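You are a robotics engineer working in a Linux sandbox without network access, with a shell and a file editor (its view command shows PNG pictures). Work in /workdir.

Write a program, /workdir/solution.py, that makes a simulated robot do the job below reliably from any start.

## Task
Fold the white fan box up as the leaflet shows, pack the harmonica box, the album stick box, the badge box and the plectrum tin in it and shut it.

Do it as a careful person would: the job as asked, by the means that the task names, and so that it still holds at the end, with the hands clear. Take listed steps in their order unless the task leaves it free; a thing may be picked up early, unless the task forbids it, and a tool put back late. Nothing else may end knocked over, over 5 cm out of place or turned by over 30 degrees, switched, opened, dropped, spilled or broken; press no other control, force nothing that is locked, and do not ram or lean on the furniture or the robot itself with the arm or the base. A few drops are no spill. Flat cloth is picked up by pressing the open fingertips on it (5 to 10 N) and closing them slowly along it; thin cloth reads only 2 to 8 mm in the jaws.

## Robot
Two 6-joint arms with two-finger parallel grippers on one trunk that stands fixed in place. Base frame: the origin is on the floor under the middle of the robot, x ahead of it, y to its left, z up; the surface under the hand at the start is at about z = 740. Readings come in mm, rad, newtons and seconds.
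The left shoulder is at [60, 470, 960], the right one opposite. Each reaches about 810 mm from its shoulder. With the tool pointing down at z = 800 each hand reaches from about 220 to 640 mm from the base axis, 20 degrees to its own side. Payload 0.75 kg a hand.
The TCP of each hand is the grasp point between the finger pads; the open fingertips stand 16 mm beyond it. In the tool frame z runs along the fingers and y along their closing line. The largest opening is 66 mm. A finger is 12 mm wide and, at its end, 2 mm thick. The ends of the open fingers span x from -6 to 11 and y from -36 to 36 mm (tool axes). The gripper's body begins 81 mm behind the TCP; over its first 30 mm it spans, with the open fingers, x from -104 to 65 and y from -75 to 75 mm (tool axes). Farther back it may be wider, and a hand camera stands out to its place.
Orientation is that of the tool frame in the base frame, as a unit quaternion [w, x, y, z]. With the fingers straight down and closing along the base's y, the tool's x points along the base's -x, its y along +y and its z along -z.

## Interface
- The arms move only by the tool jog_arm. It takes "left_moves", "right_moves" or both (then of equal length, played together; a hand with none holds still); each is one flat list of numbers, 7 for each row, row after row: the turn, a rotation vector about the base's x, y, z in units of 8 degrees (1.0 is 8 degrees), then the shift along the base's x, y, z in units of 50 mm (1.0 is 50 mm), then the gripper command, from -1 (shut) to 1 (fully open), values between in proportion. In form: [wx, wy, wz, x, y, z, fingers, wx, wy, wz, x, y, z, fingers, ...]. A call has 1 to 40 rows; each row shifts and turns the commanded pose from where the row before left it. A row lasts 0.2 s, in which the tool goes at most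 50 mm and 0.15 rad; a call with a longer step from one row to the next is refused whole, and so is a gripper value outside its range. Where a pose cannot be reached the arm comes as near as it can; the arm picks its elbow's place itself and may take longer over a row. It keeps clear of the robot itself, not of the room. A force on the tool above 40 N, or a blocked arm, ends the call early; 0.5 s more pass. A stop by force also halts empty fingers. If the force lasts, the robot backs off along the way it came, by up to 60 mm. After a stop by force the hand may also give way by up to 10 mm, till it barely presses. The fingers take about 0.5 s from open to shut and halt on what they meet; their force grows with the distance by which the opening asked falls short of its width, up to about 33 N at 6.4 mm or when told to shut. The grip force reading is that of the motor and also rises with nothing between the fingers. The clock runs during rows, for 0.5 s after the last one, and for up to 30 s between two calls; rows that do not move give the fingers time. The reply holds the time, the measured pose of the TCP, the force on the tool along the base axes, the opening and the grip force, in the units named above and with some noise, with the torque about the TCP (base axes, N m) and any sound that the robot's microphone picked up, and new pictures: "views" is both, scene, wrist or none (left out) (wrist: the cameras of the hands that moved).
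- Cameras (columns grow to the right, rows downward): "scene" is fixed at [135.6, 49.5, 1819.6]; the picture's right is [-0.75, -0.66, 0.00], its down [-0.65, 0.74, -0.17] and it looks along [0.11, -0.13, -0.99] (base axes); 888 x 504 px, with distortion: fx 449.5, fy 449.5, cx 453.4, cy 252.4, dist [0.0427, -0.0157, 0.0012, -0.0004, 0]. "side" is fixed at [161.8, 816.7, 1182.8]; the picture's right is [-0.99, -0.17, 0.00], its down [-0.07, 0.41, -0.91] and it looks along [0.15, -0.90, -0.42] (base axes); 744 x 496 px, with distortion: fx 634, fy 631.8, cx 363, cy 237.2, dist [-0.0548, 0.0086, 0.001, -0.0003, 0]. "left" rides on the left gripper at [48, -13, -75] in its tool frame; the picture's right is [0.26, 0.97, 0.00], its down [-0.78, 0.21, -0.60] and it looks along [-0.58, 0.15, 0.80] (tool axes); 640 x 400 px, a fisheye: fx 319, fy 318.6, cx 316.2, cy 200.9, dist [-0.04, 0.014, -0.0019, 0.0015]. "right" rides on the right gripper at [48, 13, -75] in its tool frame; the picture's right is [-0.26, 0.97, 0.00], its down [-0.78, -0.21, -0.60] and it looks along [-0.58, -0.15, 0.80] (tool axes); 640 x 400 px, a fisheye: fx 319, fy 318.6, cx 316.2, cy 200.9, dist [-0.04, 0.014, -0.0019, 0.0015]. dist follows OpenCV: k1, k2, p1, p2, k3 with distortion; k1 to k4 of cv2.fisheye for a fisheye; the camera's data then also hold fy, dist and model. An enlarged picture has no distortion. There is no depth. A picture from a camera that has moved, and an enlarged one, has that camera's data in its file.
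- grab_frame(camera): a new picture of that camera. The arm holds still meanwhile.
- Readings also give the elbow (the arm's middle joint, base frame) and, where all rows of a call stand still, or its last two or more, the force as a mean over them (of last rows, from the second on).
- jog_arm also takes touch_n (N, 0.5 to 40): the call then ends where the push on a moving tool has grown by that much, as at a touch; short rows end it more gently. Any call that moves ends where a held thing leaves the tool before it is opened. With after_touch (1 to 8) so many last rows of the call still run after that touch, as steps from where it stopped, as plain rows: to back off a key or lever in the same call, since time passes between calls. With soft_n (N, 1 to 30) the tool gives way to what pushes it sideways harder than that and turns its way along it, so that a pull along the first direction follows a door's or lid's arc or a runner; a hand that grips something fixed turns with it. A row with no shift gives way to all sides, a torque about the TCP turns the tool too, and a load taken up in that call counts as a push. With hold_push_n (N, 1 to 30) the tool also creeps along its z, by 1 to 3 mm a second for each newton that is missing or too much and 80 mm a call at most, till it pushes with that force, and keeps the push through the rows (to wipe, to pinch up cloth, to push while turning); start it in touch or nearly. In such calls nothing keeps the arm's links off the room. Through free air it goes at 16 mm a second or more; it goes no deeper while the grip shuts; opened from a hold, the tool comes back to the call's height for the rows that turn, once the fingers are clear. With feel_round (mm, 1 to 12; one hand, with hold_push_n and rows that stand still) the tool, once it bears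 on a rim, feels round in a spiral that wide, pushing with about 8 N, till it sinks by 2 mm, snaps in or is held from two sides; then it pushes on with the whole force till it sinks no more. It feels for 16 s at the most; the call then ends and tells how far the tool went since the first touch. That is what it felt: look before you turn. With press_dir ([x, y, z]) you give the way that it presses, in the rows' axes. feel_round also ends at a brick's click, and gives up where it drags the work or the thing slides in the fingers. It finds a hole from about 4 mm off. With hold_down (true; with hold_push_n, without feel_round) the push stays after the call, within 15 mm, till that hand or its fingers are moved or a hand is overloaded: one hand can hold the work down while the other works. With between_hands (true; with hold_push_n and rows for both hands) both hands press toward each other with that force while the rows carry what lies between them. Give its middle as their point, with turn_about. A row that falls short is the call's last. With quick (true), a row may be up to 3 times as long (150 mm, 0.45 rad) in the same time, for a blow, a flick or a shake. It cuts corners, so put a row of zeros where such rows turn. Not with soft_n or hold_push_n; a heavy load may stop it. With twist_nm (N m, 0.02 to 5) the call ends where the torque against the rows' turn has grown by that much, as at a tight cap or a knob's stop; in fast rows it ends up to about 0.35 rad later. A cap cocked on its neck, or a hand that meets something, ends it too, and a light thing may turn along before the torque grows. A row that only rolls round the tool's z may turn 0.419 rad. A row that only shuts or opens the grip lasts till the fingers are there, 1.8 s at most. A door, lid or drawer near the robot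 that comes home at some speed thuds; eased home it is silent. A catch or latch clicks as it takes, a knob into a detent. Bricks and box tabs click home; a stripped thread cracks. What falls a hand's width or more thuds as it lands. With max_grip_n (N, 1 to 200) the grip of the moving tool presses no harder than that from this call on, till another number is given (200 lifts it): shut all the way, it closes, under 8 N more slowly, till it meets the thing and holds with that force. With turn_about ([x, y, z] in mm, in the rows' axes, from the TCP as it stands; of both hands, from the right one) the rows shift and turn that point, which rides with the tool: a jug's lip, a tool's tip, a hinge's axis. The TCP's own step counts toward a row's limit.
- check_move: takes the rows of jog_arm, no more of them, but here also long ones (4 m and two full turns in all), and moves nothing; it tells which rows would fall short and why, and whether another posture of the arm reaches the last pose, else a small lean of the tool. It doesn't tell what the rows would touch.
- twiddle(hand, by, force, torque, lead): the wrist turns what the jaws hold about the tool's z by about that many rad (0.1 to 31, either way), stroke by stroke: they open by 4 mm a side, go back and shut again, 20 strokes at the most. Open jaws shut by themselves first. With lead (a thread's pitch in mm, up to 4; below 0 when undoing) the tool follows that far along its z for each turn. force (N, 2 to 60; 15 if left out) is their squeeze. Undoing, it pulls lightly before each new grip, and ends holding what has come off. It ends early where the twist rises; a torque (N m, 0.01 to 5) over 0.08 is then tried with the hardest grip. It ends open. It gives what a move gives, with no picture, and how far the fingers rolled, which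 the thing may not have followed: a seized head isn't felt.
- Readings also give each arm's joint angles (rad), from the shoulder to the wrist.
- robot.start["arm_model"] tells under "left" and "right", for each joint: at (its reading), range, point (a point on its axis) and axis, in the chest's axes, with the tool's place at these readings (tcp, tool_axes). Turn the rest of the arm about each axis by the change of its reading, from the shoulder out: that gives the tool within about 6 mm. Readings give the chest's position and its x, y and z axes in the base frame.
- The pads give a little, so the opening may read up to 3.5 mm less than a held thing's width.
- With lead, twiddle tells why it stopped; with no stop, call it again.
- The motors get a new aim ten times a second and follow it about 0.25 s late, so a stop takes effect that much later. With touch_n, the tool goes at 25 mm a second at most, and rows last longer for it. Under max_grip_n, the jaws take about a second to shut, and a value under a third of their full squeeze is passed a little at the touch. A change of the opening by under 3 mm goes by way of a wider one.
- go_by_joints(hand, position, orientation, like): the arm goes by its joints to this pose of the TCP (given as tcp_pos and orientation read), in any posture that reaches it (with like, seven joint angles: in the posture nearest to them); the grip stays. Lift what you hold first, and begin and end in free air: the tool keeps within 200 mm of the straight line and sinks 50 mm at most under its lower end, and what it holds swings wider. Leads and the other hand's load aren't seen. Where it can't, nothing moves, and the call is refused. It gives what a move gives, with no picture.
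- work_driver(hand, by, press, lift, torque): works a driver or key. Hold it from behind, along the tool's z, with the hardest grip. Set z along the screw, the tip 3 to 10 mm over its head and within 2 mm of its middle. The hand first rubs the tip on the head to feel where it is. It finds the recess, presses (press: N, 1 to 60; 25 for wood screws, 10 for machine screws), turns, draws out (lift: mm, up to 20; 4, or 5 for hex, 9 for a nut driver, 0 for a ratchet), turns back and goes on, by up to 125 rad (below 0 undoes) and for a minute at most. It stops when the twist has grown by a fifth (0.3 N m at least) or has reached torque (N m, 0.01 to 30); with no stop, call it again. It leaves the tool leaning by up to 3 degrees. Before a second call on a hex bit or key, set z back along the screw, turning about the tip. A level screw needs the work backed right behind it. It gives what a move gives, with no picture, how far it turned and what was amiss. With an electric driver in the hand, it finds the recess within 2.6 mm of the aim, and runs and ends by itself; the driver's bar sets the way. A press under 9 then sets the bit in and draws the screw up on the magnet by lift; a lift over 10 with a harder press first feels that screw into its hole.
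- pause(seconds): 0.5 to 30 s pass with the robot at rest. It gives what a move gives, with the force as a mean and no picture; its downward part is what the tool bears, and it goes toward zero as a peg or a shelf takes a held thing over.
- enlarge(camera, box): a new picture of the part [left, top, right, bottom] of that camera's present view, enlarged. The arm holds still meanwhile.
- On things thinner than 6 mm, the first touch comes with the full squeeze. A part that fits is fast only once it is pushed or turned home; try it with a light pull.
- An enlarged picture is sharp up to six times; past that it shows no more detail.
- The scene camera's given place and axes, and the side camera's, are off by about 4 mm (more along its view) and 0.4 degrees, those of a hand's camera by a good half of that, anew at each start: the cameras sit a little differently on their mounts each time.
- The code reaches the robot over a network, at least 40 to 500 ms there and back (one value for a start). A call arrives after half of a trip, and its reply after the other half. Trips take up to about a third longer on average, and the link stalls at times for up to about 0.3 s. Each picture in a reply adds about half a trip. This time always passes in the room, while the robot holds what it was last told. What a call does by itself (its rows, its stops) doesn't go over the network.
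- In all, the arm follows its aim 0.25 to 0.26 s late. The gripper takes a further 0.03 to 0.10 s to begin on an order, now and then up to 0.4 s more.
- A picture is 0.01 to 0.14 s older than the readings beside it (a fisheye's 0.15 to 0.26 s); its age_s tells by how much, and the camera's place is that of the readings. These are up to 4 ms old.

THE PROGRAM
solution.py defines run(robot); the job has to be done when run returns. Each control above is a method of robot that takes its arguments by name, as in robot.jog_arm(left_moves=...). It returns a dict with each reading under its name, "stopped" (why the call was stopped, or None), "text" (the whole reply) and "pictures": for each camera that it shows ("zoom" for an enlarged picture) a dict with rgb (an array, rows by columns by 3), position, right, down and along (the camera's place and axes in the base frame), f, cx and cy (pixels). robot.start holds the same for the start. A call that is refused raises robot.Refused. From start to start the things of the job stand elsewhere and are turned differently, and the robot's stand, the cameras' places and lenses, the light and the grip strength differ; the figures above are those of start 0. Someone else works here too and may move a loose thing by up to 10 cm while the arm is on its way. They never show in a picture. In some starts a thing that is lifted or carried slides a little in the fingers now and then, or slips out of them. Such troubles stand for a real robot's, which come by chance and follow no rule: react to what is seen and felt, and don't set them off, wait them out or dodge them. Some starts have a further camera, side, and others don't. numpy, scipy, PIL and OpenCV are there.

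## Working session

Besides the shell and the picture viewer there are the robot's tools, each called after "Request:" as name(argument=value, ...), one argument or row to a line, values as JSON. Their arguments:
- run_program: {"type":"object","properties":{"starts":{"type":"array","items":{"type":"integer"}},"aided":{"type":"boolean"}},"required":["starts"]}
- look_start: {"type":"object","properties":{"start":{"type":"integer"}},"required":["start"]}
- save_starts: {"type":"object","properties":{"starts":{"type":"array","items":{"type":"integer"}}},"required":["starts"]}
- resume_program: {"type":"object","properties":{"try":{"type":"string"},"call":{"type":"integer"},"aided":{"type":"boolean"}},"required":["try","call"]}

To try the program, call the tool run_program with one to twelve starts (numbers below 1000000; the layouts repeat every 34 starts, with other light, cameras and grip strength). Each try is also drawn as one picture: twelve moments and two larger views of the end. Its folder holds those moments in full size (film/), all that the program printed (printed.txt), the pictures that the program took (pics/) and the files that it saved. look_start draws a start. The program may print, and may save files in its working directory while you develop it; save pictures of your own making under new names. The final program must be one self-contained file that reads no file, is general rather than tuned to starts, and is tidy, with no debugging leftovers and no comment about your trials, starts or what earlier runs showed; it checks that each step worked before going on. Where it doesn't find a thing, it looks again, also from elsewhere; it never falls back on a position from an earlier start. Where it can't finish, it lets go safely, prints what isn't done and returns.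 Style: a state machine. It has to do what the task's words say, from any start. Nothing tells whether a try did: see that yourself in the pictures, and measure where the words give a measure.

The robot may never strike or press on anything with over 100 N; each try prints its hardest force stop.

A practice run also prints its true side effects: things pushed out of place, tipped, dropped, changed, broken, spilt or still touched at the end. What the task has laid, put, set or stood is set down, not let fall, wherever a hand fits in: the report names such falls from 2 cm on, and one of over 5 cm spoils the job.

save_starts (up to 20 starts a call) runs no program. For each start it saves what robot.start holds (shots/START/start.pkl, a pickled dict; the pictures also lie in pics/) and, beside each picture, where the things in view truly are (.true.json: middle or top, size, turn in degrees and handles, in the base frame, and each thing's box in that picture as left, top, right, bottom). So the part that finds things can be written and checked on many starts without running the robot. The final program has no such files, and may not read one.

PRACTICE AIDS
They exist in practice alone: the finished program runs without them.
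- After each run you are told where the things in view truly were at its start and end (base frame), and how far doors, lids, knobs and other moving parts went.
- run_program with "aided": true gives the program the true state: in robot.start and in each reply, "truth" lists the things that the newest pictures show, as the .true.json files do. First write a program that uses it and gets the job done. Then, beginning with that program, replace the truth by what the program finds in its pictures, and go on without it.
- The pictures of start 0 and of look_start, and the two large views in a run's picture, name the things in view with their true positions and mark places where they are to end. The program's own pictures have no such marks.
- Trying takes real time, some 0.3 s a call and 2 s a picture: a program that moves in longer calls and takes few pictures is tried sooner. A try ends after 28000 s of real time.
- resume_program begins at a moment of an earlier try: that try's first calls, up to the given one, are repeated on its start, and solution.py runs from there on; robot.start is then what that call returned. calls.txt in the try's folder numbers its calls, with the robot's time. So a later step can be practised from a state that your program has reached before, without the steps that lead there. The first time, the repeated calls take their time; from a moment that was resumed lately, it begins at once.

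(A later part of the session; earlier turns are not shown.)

```bash
cd /workdir && cat src/d.py
```

```text
# ---------------------------------------------------------------- picking and placing

@dataclass
class Berth:
    """Which hand lays a thing where in the box, how that hand is tilted, and the room that the thing may take."""
    hand: str
    spot: tuple
    azimuth: float
    tilt: float
    zone: tuple     # least X, least Y, most X, most Y


BERTHS = {HARMONICA: Berth("left", (4, 44), 0, 25, (-84, 19, 84, 70)),
          ALBUM: Berth("right", (-3, -17), 90, 0, (-26, -61, 21, 30)),
          BADGES: Berth("right", (-51, -10), 0, 0, (-84, -61, -17, 30)),
          TIN: Berth("left", (48, -16), -48, 35, (11, -61, 84, 30))}
INSIDE = (-90, -66, 90, 72)
CARRY_HEIGHT = {"left": 125, "right": 80}


def gripper_balls(opening):
    """The gripper as balls (x, y, z from the fingertips, radius)."""
    fingers = [(x * (4 + back / 9), s * (opening / 2 + 1 + back / 4), -back, 1.5 + back / 4)
               for back in (2, 9, 18, 30, 48, 72) for x in (-1, 1) for s in (-1, 1)]
    return np.array(fingers + [(48, 0, -85, 22), (0, 55, -112, 25), (0, -55, -112, 25), (0, 0, -112, 30), (-80, 0, -145, 35)])


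class Packer(Folder):
    """Finds the four things, picks them up and sets them down."""

    def __init__(self, robot):
        super().__init__(robot)
        self.lying = {}             # thing: its pose when last seen
        self.board = None           # the middle of the board's far edge
        self.carrying = None        # (hand, thing, the fingertips' pose in the thing's frame)

    def spot(self, thing, around):
        """A thing's pose from an enlarged view from above, or None. One that has fallen may lie on its side."""
        view, fits = self.rig.scene_view(with_margin(around, 95)), []
        for lying in [thing] if thing.round else [thing, thing.toppled()]:
            rough = search_thing(view, lying, vec(*around[:2], BOARD_TOP), (90, 90))
            if rough is not None:
                pose, count, share = fit_thing([view], lying, rough, (10, 10, 1, 2, 2, 10))
                if count >= 15 and share > 0.4:
                    fits.append((share + 0.2 * (lying.size[2] < lying.size[1]), lying.size, pose))
        if not fits:
            return None
        _, thing.size, self.lying[thing] = max(fits, key=lambda f: f[0])
        return self.lying[thing]

    def find(self, thing):
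        """Look for a thing where it last was, then all over the table, then again with both hands out of the way."""
        middle = self.board(vec(40 - BOARD_DEPTH / 2, 0, 0))
        self.retire(BERTHS[thing].hand)
        pose = self.spot(thing, self.lying[thing].p) if thing in self.lying else None
        for hands in ([], HANDS):
            if pose is None:
                self.retire(*hands)
                view = self.rig.scene_view()
                rough = search_thing(view, thing, middle, (240, 580)) or search_thing(view, thing.toppled(), middle, (240, 580))
                pose = rough and self.spot(thing, rough.p)
        if pose is None:
            raise Fault(f"the {thing.name} is not to be seen")
        return pose

    def sight(self, thing, views, near):
        """A thing's pose from close views, or None. It may lie aslant over the board's edge."""
        for rough in (search_thing(views[-1], thing, near.p - Z * thing.size[2] / 2, (130, 130)), near):
            if rough is not None:
                level = fit_thing(views, thing, rough, (10, 10, 6, 0.3, 0.3, 10))
                slanted = max((fit_thing(views, thing, rough.nudged(vec(0, 0, 0, *lean, 0)), (10, 10, 4, 10, 10, 10))
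                               for lean in ((0, 0), (20, 0), (-20, 0), (0, 15), (0, -15))), key=lambda f: f[1])
                aslant = slanted[0].R[2, 2] < np.cos(np.radians(7)) and slanted[1] >= level[1] + 6 * (len(views) == 1)
                pose, count, share = fit_thing(views[-1:], thing, (slanted if aslant else level)[0],
                                               (3, 3, 1, 0.5, 0.5, 3), (4, 2, 2))
                if count >= 20 and share > 0.65:
                    return pose
        return None

    def obstacles(self, apart_from):
        """Points on the card and the other things that a hand has to keep off."""
        points = [frame(PANELS[name].points) for name, frame in self.box.frames().items()]
        points += [other.footprint(pose) + Z * z * other.size[2] for other, pose in self.lying.items()
                   if other is not apart_from for z in (0, 0.5)]
        leaflet = [(10 + 0.55 * (z + 9), y, z) for z in range(0, 260, 20) for y in range(-290, 200, 20)]
        points = np.vstack([*points, self.board(leaflet)])
        return points[points[:, 2] > BOARD_TOP + 6]

    def trouble(self, hand, pose, opening, obstacles):
        """How awkward, close to obstacles or close to the robot's stand a pose of the hand is."""
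        balls = gripper_balls(opening)
        near = obstacles[np.linalg.norm(obstacles - pose.p, axis=1) < 230]
        gap = (np.linalg.norm(pose(balls[:, :3])[:, None] - near, axis=2) - balls[:, 3:]).min(initial=50)
        stand = max(0, self.crowding(hand, pose) + 4) if pose.p[0] < 300 else 0
        return self.arms[hand].cost(pose) + max(0, 9 - gap) / 3 + max(0, 1 - gap) + stand

    def choose_grip(self, thing, pose):
        """The best way to take a thing: its pose, turned to suit, the fingertips' pose in that frame, the opening."""
        berth, (length, width, height) = BERTHS[thing], thing.size
        obstacles, options = self.obstacles(thing), []
        for spin in range(0, 360, 20 if thing.round else 90 if length == width else 180):
            turned = pose.nudged(vec(0, 0, 0, 0, 0, spin))
            for tilt in (berth.tilt, berth.tilt + 12, berth.tilt - 12):
                for shift in (0, -12, 12) if length > width else (0,):
                    grip = Pose(vec(shift + 7 * np.tan(np.radians(tilt)), 0, 6 + 5.5 * abs(cos_sin(tilt)[1]) - height / 2),
                                tool(0, tilt))
                    for spare in (22, 12):
                        opening = min(OPEN, width + spare)
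                        options.append((self.trouble(berth.hand, turned @ grip, opening, obstacles) + abs(shift) / 8
                                        + abs(tilt - berth.tilt) / 4 + (22 - spare) / 10, turned, grip, opening))
        return min(options, key=lambda option: option[0])[1:]

    def pick(self, thing):
        """Look at a thing from two sides with the hand's camera, take it and lift it."""
        hand, width = BERTHS[thing].hand, thing.size[1]
        arm, pose = self.arms[hand], self.find(thing)
        for _ in range(3):
            pose, grip, opening = self.choose_grip(thing, pose)
            over = pose @ grip
            aside = 55 * over.R[:, 1] * np.sign(over.R[:, 1] @ (arm.chain.points[1] - over.p))
            back, middle = over.R[:, 2] / over.R[2, 2], over.p + 18 * over.R[:, 0] * [1, 1, 0]
            self.rig.go(hand, *self.approach(hand, Aim(middle + aside + 105 * back, over.R, OPEN), 135), rest=1, settle=True)
            views = [self.rig.hand_view(hand)]
            self.rig.go(hand, Aim(middle + 80 * back, speed=25), rest=1, settle=True)
            views.append(self.rig.hand_view(hand))
            seen = self.sight(thing, views, pose)
            if seen is not None and norm(seen.p - pose.p) < 30:
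                break
            pose = seen or self.sight(thing, views[1:], pose) or self.find(thing)
        else:
            raise Fault(f"the {thing.name} does not stay where it was seen")
        self.lying[thing] = seen
        pose, grip, opening = self.choose_grip(thing, seen)
        over = pose @ grip
        self.rig.go(hand, Aim(over.p + 65 * Z, over.R, opening, swing=True), Aim(over(-28 * Z), speed=20), rest=1, settle=True)
        self.rig.go(hand, Aim(over.p, speed=8))
        if norm(arm.error) > 7:
            raise Fault(f"the fingers do not get round the {thing.name}")
        self.rig.go(hand, *[Aim(opening=width + d) for d in (8, 3, -3, -9)], rest=2)
        if abs(arm.opening - width + 1.5) > 3.5:
            self.rig.go(hand, Aim(opening=opening), rest=1)
            raise Fault(f"the {thing.name} is not squarely between the fingers")
        self.carrying = hand, thing, pose.inverse() @ arm.pose
        del self.lying[thing]
        self.rig.go(hand, Aim(over(-15 * Z), speed=10), loaded=True)

    def check_load(self):
        """See how the carried thing lies in the fingers now."""
        hand, thing, grip = self.carrying
        arm = self.arms[hand]
        if arm.opening < thing.size[1] - 6:
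            raise Fault(f"the {thing.name} has slipped out")
        pose, count, share = fit_thing([self.rig.hand_view(hand)], thing, arm.pose @ grip.inverse(),
                                       (8, 1, 5, 2, 15, 2), (14, 8, 4, 2, 1.5))
        if count >= 20 and share > 0.6:
            self.carrying = hand, thing, pose.inverse() @ arm.pose

    def hand_pose_for(self, place):
        """The pose that sets the carried thing level at place, or as nearly level as the arm allows."""
        hand, thing, grip = self.carrying
        usual = tool(0, BERTHS[thing].tilt)
        for share in (1, 0.6, 0.3, 0):
            R = rot(share * rotvec(grip.R @ usual.T)) @ usual
            slant = R @ grip.R.T
            rise = abs(slant[2]) @ thing.size / 2 - thing.size[2] / 2
            pose = place @ Pose(slant @ grip.p + rise * Z, R)
            if self.arms[hand].cost(pose) < 10:
                break
        return pose

    def carry(self, place):
        """Bring the thing to hang over a pose."""
        hand, pose = self.carrying[0], self.hand_pose_for(place)
        self.rig.go(hand, *self.approach(hand, Aim(pose.p + 58 * Z, pose.R, speed=20), CARRY_HEIGHT[hand]),
                    rest=1, settle=True, loaded=True)

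    def put(self, place, sink=0.0):
        """Set the thing down from there; the surface may be lower than the pose has it by sink."""
        hand, thing, _ = self.carrying
        self.check_load()
        pose = self.hand_pose_for(place)
        self.rig.go(hand, Aim(pose.p + 55 * Z, pose.R, speed=10), Aim(pose.p + 14 * Z, speed=14), settle=True, loaded=True)
        self.rig.go(hand, Aim(pose.p - (1.5 + sink) * Z, speed=5), rest=1)
        if self.arms[hand].pose.p[2] - pose.p[2] > 8:
            raise Fault(f"the {thing.name} does not come down where it should")
        self.let_go()
        self.lying[thing] = place

    def let_go(self):
        hand, thing, _ = self.carrying
        arm, width = self.arms[hand], thing.size[1]
        p = vec(*arm.aim.p[:2], arm.pose.p[2])
        self.carrying = None
        self.rig.go(hand, Aim(p, opening=width - 2), Aim(opening=width + 3), Aim(opening=width + 7), Aim(),
                    Aim(p + 25 * Z, speed=8), Aim(p + 75 * Z, speed=20), rest=1)

    def room_round_card(self, stands):
        """A function that gives points' distance from all that the card and the fingers sweep at these stands."""
        step, corner = 3.0, self.board(vec(-BOARD_DEPTH / 2, 0, 0))[:2] - (400, 700)
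        free = np.ones((270, 470), np.uint8)
        shapes = [panel.outline for panel in PANELS.values()] + [mirrored([(165, 180), (165, 235)])]
        tongues = [mirrored([(30, -215), (30, -170)]), mirrored([(35, 290), (35, 360)])]
        poses = [self.box.pose, *stands]
        sweeps = [(shape, a, b) for shape in shapes for a, b in zip(poses, poses[1:])]
        for shape, a, b in sweeps + [(shape, stands[-1], stands[-1]) for shape in tongues]:
            points = np.vstack([pose(np.insert(np.array(shape, float), 2, 0, 1))[:, :2] for pose in (a, b)])
            cv2.fillConvexPoly(free, cv2.convexHull(((points - corner)[:, ::-1] / step).round().astype(np.int32)), 0)
        distance = cv2.distanceTransform(free, cv2.DIST_L2, 5) * step
        return lambda points: float(sample(distance, (points[:, :2] - corner)[:, ::-1] / step).min())

    def choose_parking(self, thing, room):
        """A free, flat place for the carried thing, on the board if there is one, else on the table beside it."""
        hand, _, grip = self.carrying
        side = 1 if hand == "left" else -1
        others = [other.footprint(pose)[:, :2] for other, pose in self.lying.items()]
        options = []
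        for x, y, azimuth in product(range(-305, -20, 10), range(170, 520, 10), range(0, 360, 45)):
            on_board = Pose(vec(x, side * y, thing.size[2] / 2), turn(Z, azimuth))
            rim = thing.footprint(on_board)
            inside = min(400 - abs(rim[:, 1]).max(), -rim[:, 0].max(), BOARD_DEPTH + rim[:, 0].min())
            beside = min(abs(rim[:, 1]).min() - 405, -90 - rim[:, 0].max(), BOARD_DEPTH - 15 + rim[:, 0].min())
            if max(inside, beside) > 4:
                rim = self.board(rim)
                gap = min((np.linalg.norm(rim[:, None, :2] - other, axis=2).min() for other in others), default=99)
                if min(room(rim) - 8, gap - 18) > 0:
                    options.append((3 * (inside <= 4) + max(0, 35 - room(rim)) / 10 + max(0, 40 - gap) / 10
                                    + max(0, 12 - max(inside, beside)) / 8
                                    + norm(rim.mean(0) - self.arms[hand].pose.p) / 200, self.board @ on_board))
        obstacles = self.obstacles(thing)
        options = [(cost + self.trouble(hand, place @ grip, thing.size[1] + 16, obstacles), place)
                   for cost, place in sorted(options, key=lambda option: option[0])[:400]]
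        cost, place = min(options, key=lambda option: option[0], default=(np.inf, None))
        if cost > 25:
            raise Fault(f"there is no room to lay the {thing.name} aside")
        return place

    def park(self, room):
        place = self.choose_parking(self.carrying[1], room)
        self.carry(place)
        self.put(place, sink=2 if abs(self.board.inverse()(place.p)[1]) < 400 else 10)

    def share_within(self, thing, zone):
        """How much of a thing's rim lies in a zone of the box."""
        rim = self.box.pose.inverse()(thing.footprint(self.lying[thing]))[:, :2]
        return ((rim > zone[:2]) & (rim < zone[2:])).all(1).mean()

    def stow(self, thing):
        """Take a thing to its berth, following the box if that has been moved meanwhile."""
        berth = BERTHS[thing]
        self.pick(thing)
        for _ in range(3):
            before = self.box.pose
            place = before @ Pose(vec(*berth.spot, CARD + thing.size[2] / 2), turn(Z, berth.azimuth))
            self.carry(place)
            self.look()
            if not self.is_off(before, 6, 3):
                return self.put(place)
        raise Fault("the box does not stay where it was seen")


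# ---------------------------------------------------------------- the job

CALIBRATION_POSES = {
    "left": [((-10, 170, 140), tool(0, 0)), ((-20, 90, 100), turn(X, -30) @ tool(0, 5)), ((0, 60, 110), tool(-45, 25)),
             ((30, 70, 90), tool(-90, 30)), ((-80, 150, 100), tool(-115, 15)), ((20, 220, 110), tool(-90, -10)),
             ((0, 190, 140), tool(-150, 5))],
    "right": [((-20, -90, 130), tool(0, 0)), ((-50, -130, 100), turn(X, 20) @ tool(-20, 10)), ((30, -130, 110), tool(60, 0)),
              ((60, -60, 90), tool(90, 22)), ((-80, -70, 100), tool(115, 15)), ((-20, -130, 110), tool(90, -15)),
              ((0, -60, 140), tool(150, 5))]}
SIDES = (1, -1)
TRAY = {"front": 90, "top": 90, "inner": 90, **{(name, s): 90 for name in ("side", "front ear") for s in SIDES}}
SPRUNG = {"front": 52, "top": 45, "inner": 25, **{(name, s): angle for name, angle in (("side", 67), ("front ear", 78)) for s in SIDES}}
SHUT = {"back": 87, "lid": 90, "flap": 90}
AJAR = {"back": 48, "lid": 45, "flap": 55}
FOLDS = ("sides", "front_ears", "back_ears", "front", "roll", "lock", "tuck", "wings", "back")
TRIES = {"roll": 7, "pack": 10, "clear": 8, "shut": 5}


def undone(state):
    return {"shut": "the box is packed but not shut", "pack": "the box is folded but not fully packed, and not shut"}.get(
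        state, f"the box is not fully folded (stopped at '{state}'), not packed and not shut")


class Job(Packer):
    """The state machine. Each state does one step, checks it and names the next."""

    def __init__(self, robot):
        super().__init__(robot)
        self.stands = {}            # where the box frame is to lie for each step
        self.next_fold = "sides"    # where to go on once the things are out of the way
        self.faults = Counter()

    def run(self, state="survey"):
        visits = Counter()
        while state:
            visits[state] += 1
            try:
                state = getattr(self, state)()
                go_on = visits[state] < 20
            except Fault as fault:
                print(f"{state}: {fault}")
                self.faults[state] += 1
                go_on = self.recover() and self.faults[state] < TRIES.get(state, 4)
                if go_on and state in FOLDS:
                    self.next_fold, state = state, "clear"
            if not go_on:
                self.recover()
                print(f"Not done: {undone(state)}.")
                return
        print("The box is folded, packed and shut.")

    def recover(self):
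        """Set down what is carried, let go of the card and bring both hands to rest."""
        for _ in range(3):
            try:
                if self.carrying:
                    self.put_back()
                for hand, arm in self.arms.items():
                    if hand not in self.resting:
                        self.rig.go(hand, Aim(arm.pose.p, arm.pose.R, force=ZERO),
                                    Aim(opening=min(OPEN, max(arm.aim.opening, arm.opening + 14))), Aim(),
                                    Aim(arm.pose(-25 * Z), speed=10))
                    self.resting.discard(hand)
                    self.retire(hand, height=170)
                return True
            except Fault as fault:
                print(f"while letting go: {fault}")
        return False

    def put_back(self):
        hand, thing, _ = self.carrying
        arm = self.arms[hand]
        self.rig.go(hand, Aim(), rest=2)
        if arm.opening < thing.size[1] - 6:
            self.carrying = None
        else:
            self.park(self.room_round_card([self.box.pose]))

    def keep_hold(self, hold, stand, loosely=False):
        """Have this hand, and it alone, on the card, and the card at a stand."""
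        goal = self.stands[stand]
        self.retire(OTHER[hold.hand])
        if self.holder != hold.hand:
            self.retire(hold.hand)
            self.look()
            if not self.can_hold(hold, self.box.pose):
                self.hold(FLOOR_BY_RIGHT if hold.hand == "left" else LID_BY_LEFT)
                self.bring(goal)
                self.retire(*HANDS)
                self.look()
            self.hold(hold)
        if not loosely or self.is_off(goal, 12, 4):
            self.bring(goal, vec(0, 205, 0) if hold is LID_BY_RIGHT else ZERO)

    def take_tray(self, z=20):
        """Have the front wall in the right hand, and the tray at its stand."""
        self.grip_front(z)
        self.look()
        if self.is_off(self.stands["tray"], 25, 7):
            self.bring(self.stands["tray"])

    def place_tray(self):
        """Have the tray at its stand, and both hands away from it."""
        if self.is_off(self.stands["tray"], 28, 8):
            self.take_tray(z=32)
            self.free_front()
            self.retire("right")
            self.look()

    def fix(self, angles):
        """These creases are where they will stay."""
        self.box = self.box.folded(angles)
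        self.locked |= set(angles)

    def confirm(self, angles, least=0, **more):
        """Look whether these panels are folded; those that are not count as flat again."""
        self.look(*[{**{name: angle - less for name, angle in angles.items()}, **more} for less in ((0, 25) if least else (0,))])
        flat = [name for name, angle in angles.items() if not self.is_folded(name, angle) or self.box.angles[name] < least]
        if flat:
            self.box = self.box.folded(dict.fromkeys([*flat, *more], 0))
            raise Fault(f"still flat: {flat}")

    def still_flat(self, name, order=SIDES):
        return [s for s in order if not self.box.angles.get((name, s))]

    def survey(self):
        for hand in HANDS:
            self.rig.anchor(hand, REST[hand])
            self.resting.add(hand)
        self.rig.scene_fix = Pose(ZERO, np.eye(3))
        blank = search_box(self.rig.scene_view(), Box(Pose(SITE + 30 * X, np.eye(3))), 260, range(-30, 31, 3))
        self.box, _ = calibrate(self.rig, blank, self.rig.scene_view(with_margin(blank.corners(), 45)), [])
        self.look()
        return "calibrate"

    def calibrate(self):
        """The arms' readings are some degrees off; the flat blank, seen from many sides, tells by how much."""
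        views = []
        for hand in HANDS:
            self.resting.discard(hand)
            for p, R in CALIBRATION_POSES[hand]:
                self.rig.go(hand, Aim(SITE + p, R, OPEN, swing=True, speed=40), rest=2)
                views.append(self.rig.hand_view(hand))
            self.retire(hand, height=160)
        before = self.box.pose.p
        self.look()
        if norm(self.box.pose.p - before) > 2:
            raise Fault("the blank was moved meanwhile")
        box, share = calibrate(self.rig, self.box, self.view, views)
        if share < 0.55:
            raise Fault("the views of the blank do not agree")
        self.box = box
        for hand in HANDS:
            self.rig.anchor(hand, REST[hand])
        self.board = box.pose @ Pose(vec(board_far_edge(self.rig.scene_view(), box), 59, 0), np.eye(3))
        return "plan"

    def plan(self):
        """Choose where the card is to lie for each fold: a fingertip needs board beside the edge that it lifts."""
        far, (x, y, _) = self.board.p[0], self.box.pose.p
        x, y = np.clip(x, SITE[0] - 10, SITE[0]), np.clip(y, SITE[1] - 8, SITE[1] + 10)

        def stand(x):
            # the far wing has to stay short of the leaflet behind the board
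            return Pose(vec(x, y, BOARD_TOP), turn(Z, np.clip((x + 120 - far) / 3.6, 0, 7)))

        def near_stand(hand, edge, R, stand):
            aim = self.at(vec(*edge, 0) - 10 * X, poker(X, R), OPEN, X)
            aim = self.box.pose.inverse() @ Pose(aim.p, aim.R)
            least = x + 5 + self.crowding(hand, stand(x) @ aim)
            return stand(max(least, x - 10, far - BOARD_DEPTH + 15 - edge[0]))

        self.stands = {
            ("side", 1): stand(min(x, far - 163)),
            ("side", -1): near_stand("right", (-139.4, -42), tool(90, 17), stand),
            "ears": stand(min(x, max(far - 120, x - 12))),
            ("wing", 1): stand(min(x, far - 152)),
            ("wing", -1): near_stand("left", (-127, 205), tool(-90, 17), lambda x: Pose(vec(x, y, BOARD_TOP), np.eye(3))),
            "tray": Pose(vec(x - 5, y + 5, BOARD_TOP), np.eye(3))}
        for name, hold in ((("side", -1), FLOOR_BY_LEFT), (("wing", -1), LID_BY_RIGHT)):
            for _ in range(10):
                if not self.can_hold(hold, self.stands[name].nudged(vec(0, 0, -5, 0, 0, 0))):
                    self.stands[name].p[1] += 6 if hold.hand == "left" else -6
        return "clear"

    def in_turn(self, name):
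        """The two sides, the one whose stand is nearer first."""
        return sorted(SIDES, key=lambda s: norm(self.stands[name, s].p - self.box.pose.p))

    def clear(self):
        """Lay aside the things that are in the way of the card or of the fingers that fold it."""
        if self.next_fold in ("roll", "lock"):
            self.tray_stands()
        else:
            self.look()
        stands = [self.stands[name, s] for name in ("side", "wing") for s in self.in_turn("side")]
        room = self.room_round_card(stands + [self.stands["tray"]])
        for thing in THINGS:
            self.find(thing)
        for thing in THINGS:
            if room(thing.footprint(self.lying[thing])) < 5:
                self.pick(thing)
                self.park(room)
                if room(thing.footprint(self.find(thing))) < 3:
                    raise Fault(f"the {thing.name} is still in the way")
        return self.next_fold

    def sides(self):
        for s in self.still_flat("side", self.in_turn("side")):
            self.keep_hold(FLOOR_BY_LEFT, ("side", s))
            self.fold_side(s)
            self.retire("right")
            self.confirm({("side", s): 68}, least=50)
        return "front_ears"

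    def front_ears(self):
        return self.ears("front ear", "right", -1, "back_ears")

    def back_ears(self):
        return self.ears("back ear", "left", 1, "front")

    def ears(self, name, hand, end, then):
        self.keep_hold(FLOOR_BY_LEFT if hand == "right" else FLOOR_BY_RIGHT, "ears")
        for s in self.still_flat(name):
            self.fold_ear(hand, s, end)
        self.retire(hand)
        self.confirm({(name, s): 62 for s in SIDES})
        return then

    def front(self):
        self.keep_hold(FLOOR_BY_LEFT_NARROW, "ears")
        self.fold_front()
        self.retire("right")
        self.confirm({"front": 35}, top=38)
        return "roll"

    def tray_stands(self):
        self.retire(*HANDS)
        self.look(TRAY, SPRUNG)
        return all(self.box.angles[name] > 80 for name in ("front", ("side", 1), ("side", -1)))

    def roll(self):
        if self.box.angles.get("inner") and self.tray_stands():
            return "lock"
        self.keep_hold(FLOOR_BY_LEFT_NARROW, "ears", loosely=True)
        self.box, self.rig.clicks = self.box.folded(SPRUNG), 0
        self.roll_front()
        if not self.tray_stands():
            raise Fault("the front wall has sprung open again")
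        return "lock"

    def lock(self):
        if not self.tray_stands():
            return "roll"
        self.press_front()
        if self.rig.clicks < 2:
            self.grip_front()
            self.seat_tabs()
            self.free_front()
            self.press_front()
        if self.rig.clicks < 2:
            raise Fault("the tabs have not clicked into their slots")
        self.fix(TRAY)
        return "tuck"

    def tuck(self):
        self.retire("left")
        self.look()
        self.take_tray()
        for s in SIDES:
            if ("back ear", s) not in self.locked:
                self.tuck_back_ear(s)
                self.fix({("back ear", s): 90})
        self.free_front()
        return "wings"

    def wings(self):
        for s in self.still_flat("wing", self.in_turn("wing")):
            self.keep_hold(LID_BY_RIGHT, ("wing", s))
            self.fold_wing(s)
            self.retire("left")
            self.confirm({("wing", s): 92}, least=76)
            self.fix({("wing", s): 88})
        self.keep_hold(LID_BY_RIGHT, "tray")
        return "back"

    def back(self):
        self.retire(*HANDS)
        self.look()
        self.take_tray()
        if not self.box.angles.get("back"):
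            self.raise_by_wing()
            self.box = self.box.folded({"back": 12})
        self.fold_back_and_flap()
        self.free_front()
        self.retire(*HANDS)
        self.look({"back": 15, "flap": 48}, {"back": 15, "flap": 0})
        if self.box.angles["flap"] < 30:
            raise Fault("the flap is not folded")
        return "pack"

    def pack(self):
        """Stow one thing, first any that lies in the way of the others. When that keeps failing, inside is enough."""
        self.retire(*HANDS)
        self.look()
        self.place_tray()
        for thing in THINGS:
            self.find(thing)
        astray = [thing for thing in THINGS
                  if self.share_within(thing, BERTHS[thing].zone if self.faults["pack"] < 6 else INSIDE) < 1]
        if not astray:
            return "shut"
        thing = min(astray, key=lambda thing: self.share_within(thing, (-110, -90, 110, 310)) == 0)
        self.stow(thing)
        self.find(thing)
        if self.share_within(thing, BERTHS[thing].zone) < 1:
            raise Fault(f"the {thing.name} does not lie where it should")
        return "pack"

    def lid_is_down(self):
        self.retire(*HANDS)
        self.look(SHUT, AJAR, {"back": 15, "lid": 1})
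        return self.box.angles["back"] > 72 and self.box.angles["lid"] > 68

    def shut(self):
        if not self.lid_is_down():
            self.place_tray()
            self.shut_lid()
            if not self.lid_is_down():
                raise Fault("the lid has sprung open again")
        if self.press_lid() > 58 or not self.lid_is_down():
            raise Fault("the lid does not go down flush")
        return None


def run(robot):
    Job(robot).run()
```

```bash
cd /workdir && cat src/c.py
```

```text
# ---------------------------------------------------------------- the bench

BOARD_TOP = 749.0
BOARD_DEPTH = 330.0
SITE = vec(408, -90, BOARD_TOP)     # where both hands reach all of the box
STAND_FRONT = 187.0                 # the grippers have to stay ahead of the robot's stand
REST = {"left": Pose(vec(80, 230, 960), tool(-85, 0)), "right": Pose(vec(80, -230, 960), tool(85, 0))}


@dataclass(eq=False)
class Hold:
    """Where on its middle line a hand presses the card on the board."""
    hand: str
    y: float
    R: np.ndarray
    opening: float = 50


FLOOR_BY_LEFT = Hold("left", 35, tool(-90, 40))
FLOOR_BY_LEFT_NARROW = Hold("left", 35, tool(-90, 42), 30)
FLOOR_BY_RIGHT = Hold("right", -30, tool(90, 35))
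LID_BY_RIGHT = Hold("right", 140, tool(90, 40))
LID_BY_LEFT = Hold("left", 170, tool(-90, 30))


class Bench:
    """What is known of the box and the board, and the moves that every step uses."""

    def __init__(self, robot):
        self.rig = Rig(robot)
        self.arms = self.rig.arms
        self.box = None
        self.view = None            # the latest look at the box
        self.locked = set()         # creases that no longer spring back
        self.resting = set()
        self.holder = None          # the hand that presses the card on the board

    def at(self, p, R, opening, by=None, force=ZERO, speed=None, firm=None, swing=False):
        """An aim in the box frame; with by, p is the inner face of the finger that pushes that way."""
        p, frame = np.asarray(p, float), self.box.pose
        if by is not None:
            p = p + R[:, 1] * np.sign(R[:, 1] @ by) * opening / 2
        return Aim(frame(p), frame.R @ R, opening, frame.R @ force, speed,
                   None if firm is None else frame.R @ firm, swing)

    def where(self, hand, by=None):
        """Where the fingertips, or the one that pushes along by, are in the box frame."""
        arm = self.arms[hand]
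        pose = self.box.pose.inverse() @ arm.pose
        return pose.p if by is None else pose.p - pose.R[:, 1] * np.sign(pose.R[:, 1] @ by) * arm.opening / 2

    def lag(self, hand, direction):
        """How far the hand is short of its aim along a direction of the box frame."""
        return -self.arms[hand].error @ self.box.pose.R @ direction

    def raised(self, hand, height):
        p = self.arms[hand].aim.p
        return Aim(vec(p[0], p[1], max(p[2], BOARD_TOP + height)), force=ZERO, speed=25)

    def approach(self, hand, aim, height=110):
        """The way over the top to an aim in free air."""
        self.resting.discard(hand)
        if self.holder == hand:
            self.holder = None
        above = vec(aim.p[0], aim.p[1], max(aim.p[2], BOARD_TOP + height))
        return [Aim(force=ZERO), self.raised(hand, height), Aim(above, aim.R, aim.opening, ZERO, 40, swing=True),
                replace(aim, speed=aim.speed or 25)]

    def retire(self, *hands, height=130):
        for hand in hands:
            if hand not in self.resting:
                if self.holder == hand:
                    self.holder = None
                self.rig.go(hand, Aim(force=ZERO), self.raised(hand, height))
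                self.rig.anchor(hand, REST[hand])
                self.resting.add(hand)

    def look(self, *expected):
        """Find the box anew from above, folded as known or in whichever of the expected ways fits best."""
        boxes = [self.box.folded(angles) for angles in expected or [{}]]
        corners = np.vstack([box.corners() for box in boxes])
        for margin in (45, 170):
            self.view, fits = self.rig.scene_view(with_margin(corners, margin)), []
            for box in boxes:
                creases = [name for name, angle in box.angles.items() if angle and name not in self.locked]
                moved = search_box(self.view, box, margin, range(-margin // 6, margin // 6 + 1, 3))
                fits += [fit_box(self.view, guess, creases) for guess in (box, moved)]
            found, count, share = max(fits, key=lambda f: f[1] * f[2])
            if count >= 50 and share >= 0.45:
                self.box = found
                return
        raise Fault("the box is not to be seen")

    def is_folded(self, crease, angle):
        """Whether a panel has left its flat place; if so it is taken to stand at about that angle."""
        return white_share(self.view, self.box.folded({crease: angle}), {crease: 0}) < 0.45

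    def can_hold(self, hold, pose):
        return self.arms[hold.hand].reaches(pose @ Pose(vec(0, hold.y, -20), hold.R))

    def hold(self, hold):
        """Press the card on the board with both fingertips."""
        hand, R, opening = hold.hand, hold.R, hold.opening
        p = vec(0, hold.y, CARD + 5.5 * abs(R[2, 0]))
        self.rig.go(hand, *self.approach(hand, self.at(p + 9 * Z, R, opening), 125), settle=True)
        self.rig.go(hand, self.at(p, R, opening, speed=5), self.at(p, R, opening, force=-28 * Z))
        self.look()
        if abs(self.where(hand)[2] - p[2]) > 7 or norm(self.where(hand) - p) > 20:
            raise Fault(f"the {hand} hand did not come down on the card")
        self.holder = hand

    def is_off(self, stand, mm, degrees):
        off = stand.inverse() @ self.box.pose
        return norm(off.p) > mm or norm(rotvec(off.R)) > np.radians(degrees)

    def bring(self, goal, point=ZERO):
        """Slide the card under the holding hand until the box frame, and above all this point of it, lies as at goal."""
        arm, lag = self.arms[self.holder], 3.0
        press = max(arm.aim.force[2], -28) * Z
        for slack in (3, 3, 3, 4, 5, 6, 8):
            change = goal @ self.box.pose.inverse()
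            way, twist = (goal(point) - self.box.pose(point)) * [1, 1, 0], np.degrees(rotvec(change.R)[2])
            if abs(way[0]) < slack and abs(way[1]) < 2 * slack and abs(twist) < 0.7 * slack:
                return
            end = change @ arm.pose
            along = unit((end.p - arm.pose.p) * [1, 1, 0] + 1e-6 * X)
            end.p[2] = arm.aim.p[2]
            R = turn(Z, np.clip(twist / 2, -2, 2)) @ rot(Z * rotvec(end.R @ arm.aim.R.T)[2]) @ arm.aim.R
            self.rig.go(self.holder, Aim(force=5 * along + 0.43 * press), Aim(end.p + lag * along, R, speed=8), Aim(force=press))
            lag = np.clip(-arm.error @ along, 1, 8)
            self.box = Box(goal, self.box.angles)
            self.look()
        raise Fault("the card does not slide to where the hands reach it")

    def crowding(self, hand, aim):
        """How much farther from the robot an aim must be for the gripper to clear the stand."""
        arm = self.arms[hand]
        sent = arm.chain.forward(arm.chain.inverse(aim)[0] - arm.offset)
        return STAND_FRONT - sent([(x, y, -97) for x in (-20, 20) for y in (-75, 75)])[:, 0].min()


# ---------------------------------------------------------------- folding

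def poker(inward, R, lean=14, yaw=8):
    """Tool axes near R whose rear finger leans out and leads with its low corner, to catch an edge."""
    z = R[:, 2] / abs(R[2, 2])
    z = unit(z - inward * (z @ inward) + inward * np.tan(np.radians(lean)))
    back = (inward * (z @ inward) - z) * [1, 1, 0]
    y = turn(Z, yaw * np.sign(np.cross(back, inward)[2])) @ inward * np.sign(R[:, 1] @ inward)
    x = unit(np.cross(turn(np.cross(y, Z) * np.sign(y @ inward), lean) @ y, z))
    return np.array([x, np.cross(z, x), z]).T


class Folder(Bench):
    """The folds. Card springs back, so each crease is bent past where it should stay."""

    def touch_edge(self, hand, edge, inward, R):
        """Slide one fingertip along the board against a cut edge; returns where it is."""
        edge = edge + 5.5 * R[:, 0] * np.sign(R[2, 0])

        def at(depth, force=ZERO, z=0, **more):
            return self.at(edge + depth * inward + z * Z, R, OPEN, inward, force, **more)

        self.rig.go(hand, at(-7, z=5, speed=25), settle=True)
        self.rig.go(hand, at(-7, speed=5), at(-7, -8 * Z), at(-7, 4 * inward - 8 * Z),
                    at(1, 4 * inward - 8 * Z, speed=4), at(1, 10 * inward - 8 * Z, firm=inward))
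        return self.where(hand, inward)

    def arc(self, start, inward, R, length, angles, push, lift):
        """Carry an edge round its crease by pushing it toward the crease."""
        way = [self.at(start, R, OPEN, inward, push * inward - Z, firm=inward)]
        for a in angles:
            c, n = cos_sin(a)
            force = push * (inward * c - Z * n) + lift * (0.43 * a + 6.8) / 12 * (inward * n + Z * c)
            way.append(self.at(start + length * (inward * (1 - c) + Z * n), R, OPEN, inward, force, 8, inward))
        return way

    def lift_edge(self, hand, edge, inward, R, length, lift, top):
        """Get a fingertip under a panel that lies flat, and raise it. A first small lift leaves the gap."""
        edge = vec(*edge)
        way = self.approach(hand, self.at(edge - 7 * inward + 25 * Z, R, OPEN, inward))
        self.rig.move(**{hand: way, self.holder: [Aim(force=-32 * Z - 4 * self.box.pose.R @ inward)]})
        for _ in range(4):
            start = self.touch_edge(hand, edge, inward, R)
            if (start - edge) @ inward < 8:
                self.rig.go(hand, *self.arc(start, inward, R, length, [np.degrees(7 / length)], 10, lift),
                            self.at(start + 4.5 * Z, R, OPEN, inward, 5 * inward, 3),
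                            self.at(start + 4.5 * Z - 5 * inward, R, OPEN, inward, speed=3))
                start = self.touch_edge(hand, edge, inward, R)
            beneath = (start - edge) @ inward >= 8
            start -= beneath * ((start - edge) @ inward) * inward
            self.rig.go(hand, *self.arc(start, inward, R, length, np.arange(10, top + 1, 10), 5 if beneath else 9, lift))
            if beneath or self.lag(hand, inward) > -5:
                return start
            self.rig.go(hand, self.at(edge - 7 * inward + 40 * Z, R, OPEN, inward))
        raise Fault("the fingertip does not get under the edge")

    def fold_side(self, s):
        inward = -s * X
        R = poker(inward, tool(90, 17))
        self.lift_edge("right", (s * 139.4, -42, 0), inward, R, 51, 2.3, 40)
        way = []
        for a in range(60, 136, 15):
            c, n = cos_sin(a)
            x, z = (51 * c, min(51 * n - 4, 38)) if a < 90 else (38 * c, 3 + 38 * n - c * (a - 90) / 20)
            way.append(self.at((s * (89 + x + 1.5 * n), -40, z), R, OPEN, inward, 4.6 * (inward * n + Z * c), 14))
        self.rig.go("right", *way, *[self.at((s * x, -40, z), R, OPEN, inward, speed=20)
                                     for x, z in ((55, 25), (80, 50), (85, 80))])

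    def fold_ear(self, hand, s, end):
        """Sweep an ear round, at the front (end -1) or the back (end 1) of a side wall."""
        inward = -s * X

        def at(a, z, speed):
            c, n = cos_sin(a)
            R = turn(np.cross(inward, Z), np.interp(a, [20, 130], [4, -8])) @ tool(-end * 90, 28)
            return self.at(vec(s * (94 - 42 * n), end * (68.5 + 42 * c), z) + 6 * R[:, 0], R, 36, inward, speed=speed)

        self.rig.go(hand, *self.approach(hand, at(-38, 25, 22), 85), settle=True)
        self.rig.go(hand, *[at(a, np.interp(a, [20, 135], [25, 17]), 14) for a in range(-15, 136, 15)],
                    *[at(a, 17, 16) for a in range(115, 20, -22)], at(20, 22, 16), at(20, 80, 16))

    def fold_front(self):
        """Bend the top crease of the front wall while that still lies low, then raise the wall."""
        x = self.lift_edge("right", (0, -178.2, 0), Y, poker(Y, tool(0, 10)), 56, 1.5, 30)[0]

        def at(y, z, push, lean, lift=0, speed=8):
            return self.at((x, y, z), poker(Y, tool(0, 10), lean), OPEN, Y, push * Y + lift * Z, speed)

        self.rig.go("right", at(-167, 44, 4, 11, 1), at(-158, 54, 5, 6), at(-142, 63, 4, 2, -1),
                    at(-120, 67, 4, 0, -1), at(-98, 62, 4, 0, -1))
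        self.rig.go("right", at(-120, 63, 0, 2, speed=14), at(-150, 52, 0, 10, speed=14), at(-175, 36, 0, 20, speed=14),
                    at(-165, 20, 0, 24, speed=14), at(-145, 5, 0, 24, speed=14), at(-138, 1, 0, 24, -3),
                    at(-114, 1, 5, 24, -2, 5))
        self.rig.go("right", *[at(-71 - 42 * c - 1.5 * n, 1 + 42 * n, 2.5 * n, 24 - a / 9, 2.5 * c)
                               for a in (20, 45, 70, 88) for c, n in [cos_sin(a)]])
        self.rig.go("right", at(-100, 30, 0, 14), at(-135, 25, 0, 14), at(-165, 35, 0, 14, speed=30),
                    at(-185, 46, 0, 14, speed=30))

    def jaws(self, outer, inner, press=0, speed=None):
        """The right hand across the front wall, with its fingertips at these (Y, Z)."""
        span = np.subtract(inner, outer)
        R = rot(X * np.arctan2(span[1], span[0])) @ tool(0, 3)
        return self.at((6, *np.add(outer, inner) / 2), R, min(OPEN, norm(span)), force=-press * Z, speed=speed)

    def at_side(self, s, x, z, opening, press=0, speed=None):
        """The left hand astride a side wall, leaning so that shutting it sets the wall upright."""
        return self.at((s * x, 28, z), turn(Y, -15 * s) @ tool(-90, 35), opening, s * X, -press * Z, speed)

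    def clamp_side(self, s):
        """Pin the floor with the inner fingertip, and bring the wall up with the outer one."""
        self.rig.go("left", *self.approach("left", self.at_side(s, 76, 30, 62, speed=22), 85),
                    self.at_side(s, 82, 13, 56, speed=8), settle=True)
        self.rig.go("left", self.at_side(s, 84, 6, 56, speed=5),
                    *[self.at_side(s, 84, 6, opening, 12) for opening in np.linspace(56, 16, 9)], rest=2)

    def unclamp_side(self, s):
        self.rig.go("left", *[self.at_side(s, 84, 6, opening, 12) for opening in np.linspace(21, 50, 6)],
                    self.at_side(s, 84, 6, 54), self.at_side(s, 80, 16, 60, speed=8), self.at_side(s, 74, 85, 62, speed=25))

    def roll_front(self):
        """Roll the inner wall over the ears and down.

        The ears of side walls that lean out stand too high and get dragged inward. So the roll
        halts with the inner wall level, and the left hand sets each side wall upright to free its ear.
        """
        jaws = self.jaws
        self.rig.go("right", *self.approach("right", jaws((-190, 80), (-159, 110))), jaws((-181, 40), (-150, 70)), settle=True)
        self.rig.go("right", jaws((-121, 44), (-90, 74), speed=10), jaws((-95, 44), (-65, 74), speed=10),
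                    jaws((-78, 36), (-44, 72), speed=8), jaws((-74, 33), (-32, 66), speed=8), jaws((-74, 33), (-28, 60), speed=5))
        self.clamp_side(1)
        self.unclamp_side(1)
        self.clamp_side(-1)
        self.look({"front": 88, "top": 70, "inner": 8, **{(name, s): 88 for name in ("side", "front ear") for s in (1, -1)}})
        pin = [replace(self.arms["left"].aim)]
        self.rig.move(left=pin, right=[jaws(outer, inner, 3, 8) for outer, inner in (
            ((-74, 30), (-26, 53)), ((-74, 26), (-27, 36)), ((-74, 19), (-34, 21)))])
        if self.lag("right", -Z) > 12:
            self.rig.go("right", jaws((-76, 33), (-30, 62), speed=10), jaws((-100, 50), (-60, 85), speed=12))
            self.unclamp_side(-1)
            raise Fault("the inner wall does not go down past the ears")
        self.rig.move(left=pin, right=[jaws((outer, z), (inner, z), 2, 6) for outer, inner, z in (
            (-74, -41, 12), (-74, -47, 7), (-73, -53, 6), (-72, -59, 6), (-70, -65, 6))], rest=2)
        self.seat_tabs()
        self.unclamp_side(-1)
        self.retire("left")
        self.free_front()

    def seat_tabs(self):
        """Stroke the doubled wall downward with a light pinch, which draws the tabs into their slots."""
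        def at(z, opening, press=0, speed=5):
            return self.jaws((-67.5 - opening / 2, z), (-67.5 + opening / 2, z), press, speed)

        self.rig.go("right", at(7, 12), at(7, 12), at(30, 12), at(30, 7.5), at(30, 7.5), at(30, 7.5, 20), at(18, 7.5, 22), rest=2)

    def press_front(self):
        """Press on top of the front wall, so that its tabs snap into their slots."""
        R = tool(90, 0)
        self.rig.go("right", *self.approach("right", self.at((0, -67, 63), R, OPEN), 80), settle=True)
        self.rig.go("right", *[self.at((0, -67, 53), R, OPEN, force=-f * Z, speed=4) for f in (5, 12, 20, 30)], rest=3)
        height = self.where("right")[2]
        self.rig.go("right", self.at((0, -67, 53), R, OPEN), self.at((0, -67, 80), R, OPEN))
        return height

    def grip_front(self, z=20):
        R = turn(X, -1.5) @ tool(0, 6)
        self.rig.go("right", *self.approach("right", self.at((0, -67.5, z + 2), R, 40, speed=20), 80), settle=True)
        self.rig.go("right", *[self.at((0, -67.5, z), R, opening) for opening in (30, 20, 12, 6, 3)],
                    Aim(force=-6 * Z), rest=2)
        if not 5 < self.arms["right"].opening < 13:
            raise Fault("the right hand does not have the front wall")
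        self.holder = "right"

    def free_front(self):
        self.rig.go("right", Aim(force=ZERO), Aim(opening=10), Aim(opening=20), Aim(opening=40), self.raised("right", 90))
        self.holder = None

    def tuck_back_ear(self, s):
        """Bend a back ear nearly flat against its side wall, so that it stays square."""
        R = turn(Y, -s * (14 if s > 0 else 3)) @ tool(-90, 32)

        def at(x, y, speed, push=0, z=16):
            return self.at((s * x, y, z), R, 44, s * X, push * s * X, speed)

        self.rig.go("left", *self.approach("left", at(58, 135, 22), 85), settle=True)
        self.rig.go("left", at(58, 70, 14), at(60, 46, 12), at(72, 35, 6), at(86, 32, 4, 4), rest=1)
        self.rig.go("left", at(72, 35, 4), at(60, 46, 6), at(56, 62, 6), at(56, 100, 14), at(56, 110, 33, z=85))

    def fold_wing(self, s):
        inward = -s * X
        self.lift_edge("left", (s * 127, 205, 0), inward, poker(inward, tool(-90, 17)), 42.5, 2.6, 40)
        way = []
        for a in range(60, 181, 15):
            c, n = cos_sin(a)
            R = poker(inward, tool(-90, np.interp(a, [60, 120], [17, 32])))
            x, z = ((42.5 * c, min(42.5 * n - 4, 30)) if a < 90
                    else (30 * c, 1.5 + 30 * n - c * (a - 90) / 20 + 5 * abs(R[2, 0])))
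            way.append(self.at((s * (84.5 + x + 1.5 * n), 203, z), R, OPEN, inward, 5 * (inward * n + Z * c), 12))
        self.rig.go("left", *way, *[self.at((s * x, 203, z), R, OPEN, inward, speed=speed) for x, z, speed in (
            (56, 20, 5), (66, 32, 6), (80, 36, 6), (98, 36, 8), (100, 80, 20))])

    def raise_by_wing(self):
        """Start the back wall's crease by lifting the lid at its near wing."""
        def at(a, opening, dz=0, speed=14):
            R = turn(X, a)
            return self.at(vec(-84.5, 72, 1.5 + dz) + R @ vec(0, 118 + a / 25, 16), R @ tool(-90, 40), opening, speed=speed)

        self.rig.go("left", *self.approach("left", at(0, 40, speed=20), 90), settle=True)
        self.rig.go("left", at(0, 20), at(0, 8), at(0, 0), rest=2)
        if self.arms["left"].opening < 0.8:
            raise Fault("the left hand does not have the wing")
        self.rig.go("left", *[at(a, 0) for a in (10, 20, 30, 40, 52, 40, 30, 18)], at(18, 10), at(18, 40), at(18, 40, 80, 25))

    def fold_back_and_flap(self):
        """Stand the back wall up from under the lid's end, then take the flap and fold it on the way down."""
        def under(y, z, lean=35, speed=16):
            return self.at((0, y, z), turn(X, -lean) @ tool(0, 0), OPEN, -Y, speed=speed)

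        def behind(a, lean=35):
            c, n = cos_sin(a)
            return under(72 + 199 * c + 2 * n, 199 * n - 2 * c, lean)

        def on_flap(a, flap, opening):
            (c, n), R = cos_sin(a), turn(X, flap - 90) @ tool(0, 0)
            return self.at(vec(0, 72 + 185 * c, 1.5 + 185 * n) - 14 * R[:, 2], R, opening, speed=16)

        self.rig.go("left", *self.approach("left", under(308, 25, speed=25), 130), settle=True)
        self.rig.go("left", under(306, 6, speed=8), under(272, 6, speed=10), *map(behind, (12, 24, 36, 48, 60, 70)),
                    behind(80, 37), behind(92, 40))
        self.rig.go("left", behind(80, 37), behind(68), behind(54, 34), on_flap(56, 57, 40), on_flap(56, 57, 20),
                    on_flap(56, 57, 0), rest=3)
        if self.arms["left"].opening < 0.8:
            self.rig.go("left", Aim(opening=OPEN))
            raise Fault("the left hand does not have the flap")
        self.rig.go("left", *[on_flap(a, np.interp(a, [8, 56], [110, 57]), 0) for a in (45, 35, 25, 16, 8)],
                    on_flap(10, 100, 0), on_flap(13, 92, 0), on_flap(14, 85, 20), on_flap(15, 80, OPEN),
                    self.at((0, 270, 150), tool(0, 0), OPEN))

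    def shut_lid(self):
        """The left hand brings the lid over; the right backs the tray and then steers the flap inside."""
        pusher = tool(90, 45)

        def left(y, z, lean=45, opening=0, speed=16, force=ZERO):
            return self.at((0, y, z), turn(X, -lean) @ tool(0, 0), opening, Y, force, speed)

        def behind(a, r):
            c, n = cos_sin(a)
            return left(72 + r * c + 3 * n, r * n - 3 * c)

        def on_lid(a, lean, r=56, opening=64, speed=8, press=0):
            c, n = cos_sin(a)
            return left(72 - r * c + 3 * n, 52.5 + r * n + 3 * c, lean, opening, speed, -press * (Z + 0.7 * Y))

        def right(y, z, speed=8, force=ZERO):
            return self.at(vec(0, y, z) + 5.5 * pusher[:, 0], pusher, 50, force=force, speed=speed)

        def on_flap(a, push):
            (c, n), (fc, fn) = cos_sin(27), cos_sin(a)
            return right(74 - 133 * c + 27 * fc + 1.5 * fn, 52.5 + 133 * n + 27 * fn - 1.5 * fc, 10, push * vec(0, -fn, fc))

        self.rig.move(left=self.approach("left", left(305, 30, speed=25), 150),
                      right=self.approach("right", right(-85, 48, 15), 100), settle=True)
        self.rig.move(left=[left(300, 8, speed=8), left(255, 8, speed=10), behind(14, 172)], right=[right(-73.5, 48, 4)])
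        self.rig.go("left", *[behind(a, r) for a, r in ((30, 172), (45, 172), (60, 170), (70, 155), (80, 125), (88, 105))],
                    on_lid(82, 46, 50, 0), on_lid(75, 46, 50, 0), on_lid(65, 46, 54, 30), on_lid(55, 46, 58, 58),
                    on_lid(45, 45, speed=6), on_lid(35, 40, speed=6), on_lid(27, 36, speed=4, press=3))
        self.rig.go("right", right(-85, 48, 4), right(-120, 60, 15), right(-125, 130, 20),
                    on_flap(170, 0), on_flap(195, 0), on_flap(220, 2), on_flap(240, 4), on_flap(260, 5))
        self.rig.move(left=[on_lid(20, 31, speed=3, press=3)], right=[right(-53, 74, force=6 * Y)])
        self.rig.move(left=[on_lid(12, 26, speed=3, press=3)], right=[right(-54, 68, force=6 * Y)])
        self.rig.go("right", right(-66, 70, 4), right(-90, 80))
        self.rig.go("left", on_lid(6, 22, opening=61, speed=3, press=3))
        self.rig.go("left", on_lid(6, 22, opening=61), left(22, 66, 20, OPEN, 4), left(24, 100, 20, OPEN, 10))

    def press_lid(self):
        """Ease the lid down flush with the walls; returns how high the fingertips came to rest."""
        R = tool(90, 0)
        self.rig.go("right", *self.approach("right", self.at((0, -42, 88), R, OPEN), 120), rest=1, settle=True)
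        self.rig.go("right", self.at((0, -42, 54), R, OPEN, force=-Z, speed=4), rest=2)
        height = self.where("right")[2]
        self.rig.go("right", self.at((0, -42, 80), R, OPEN, speed=5))
        return height
```

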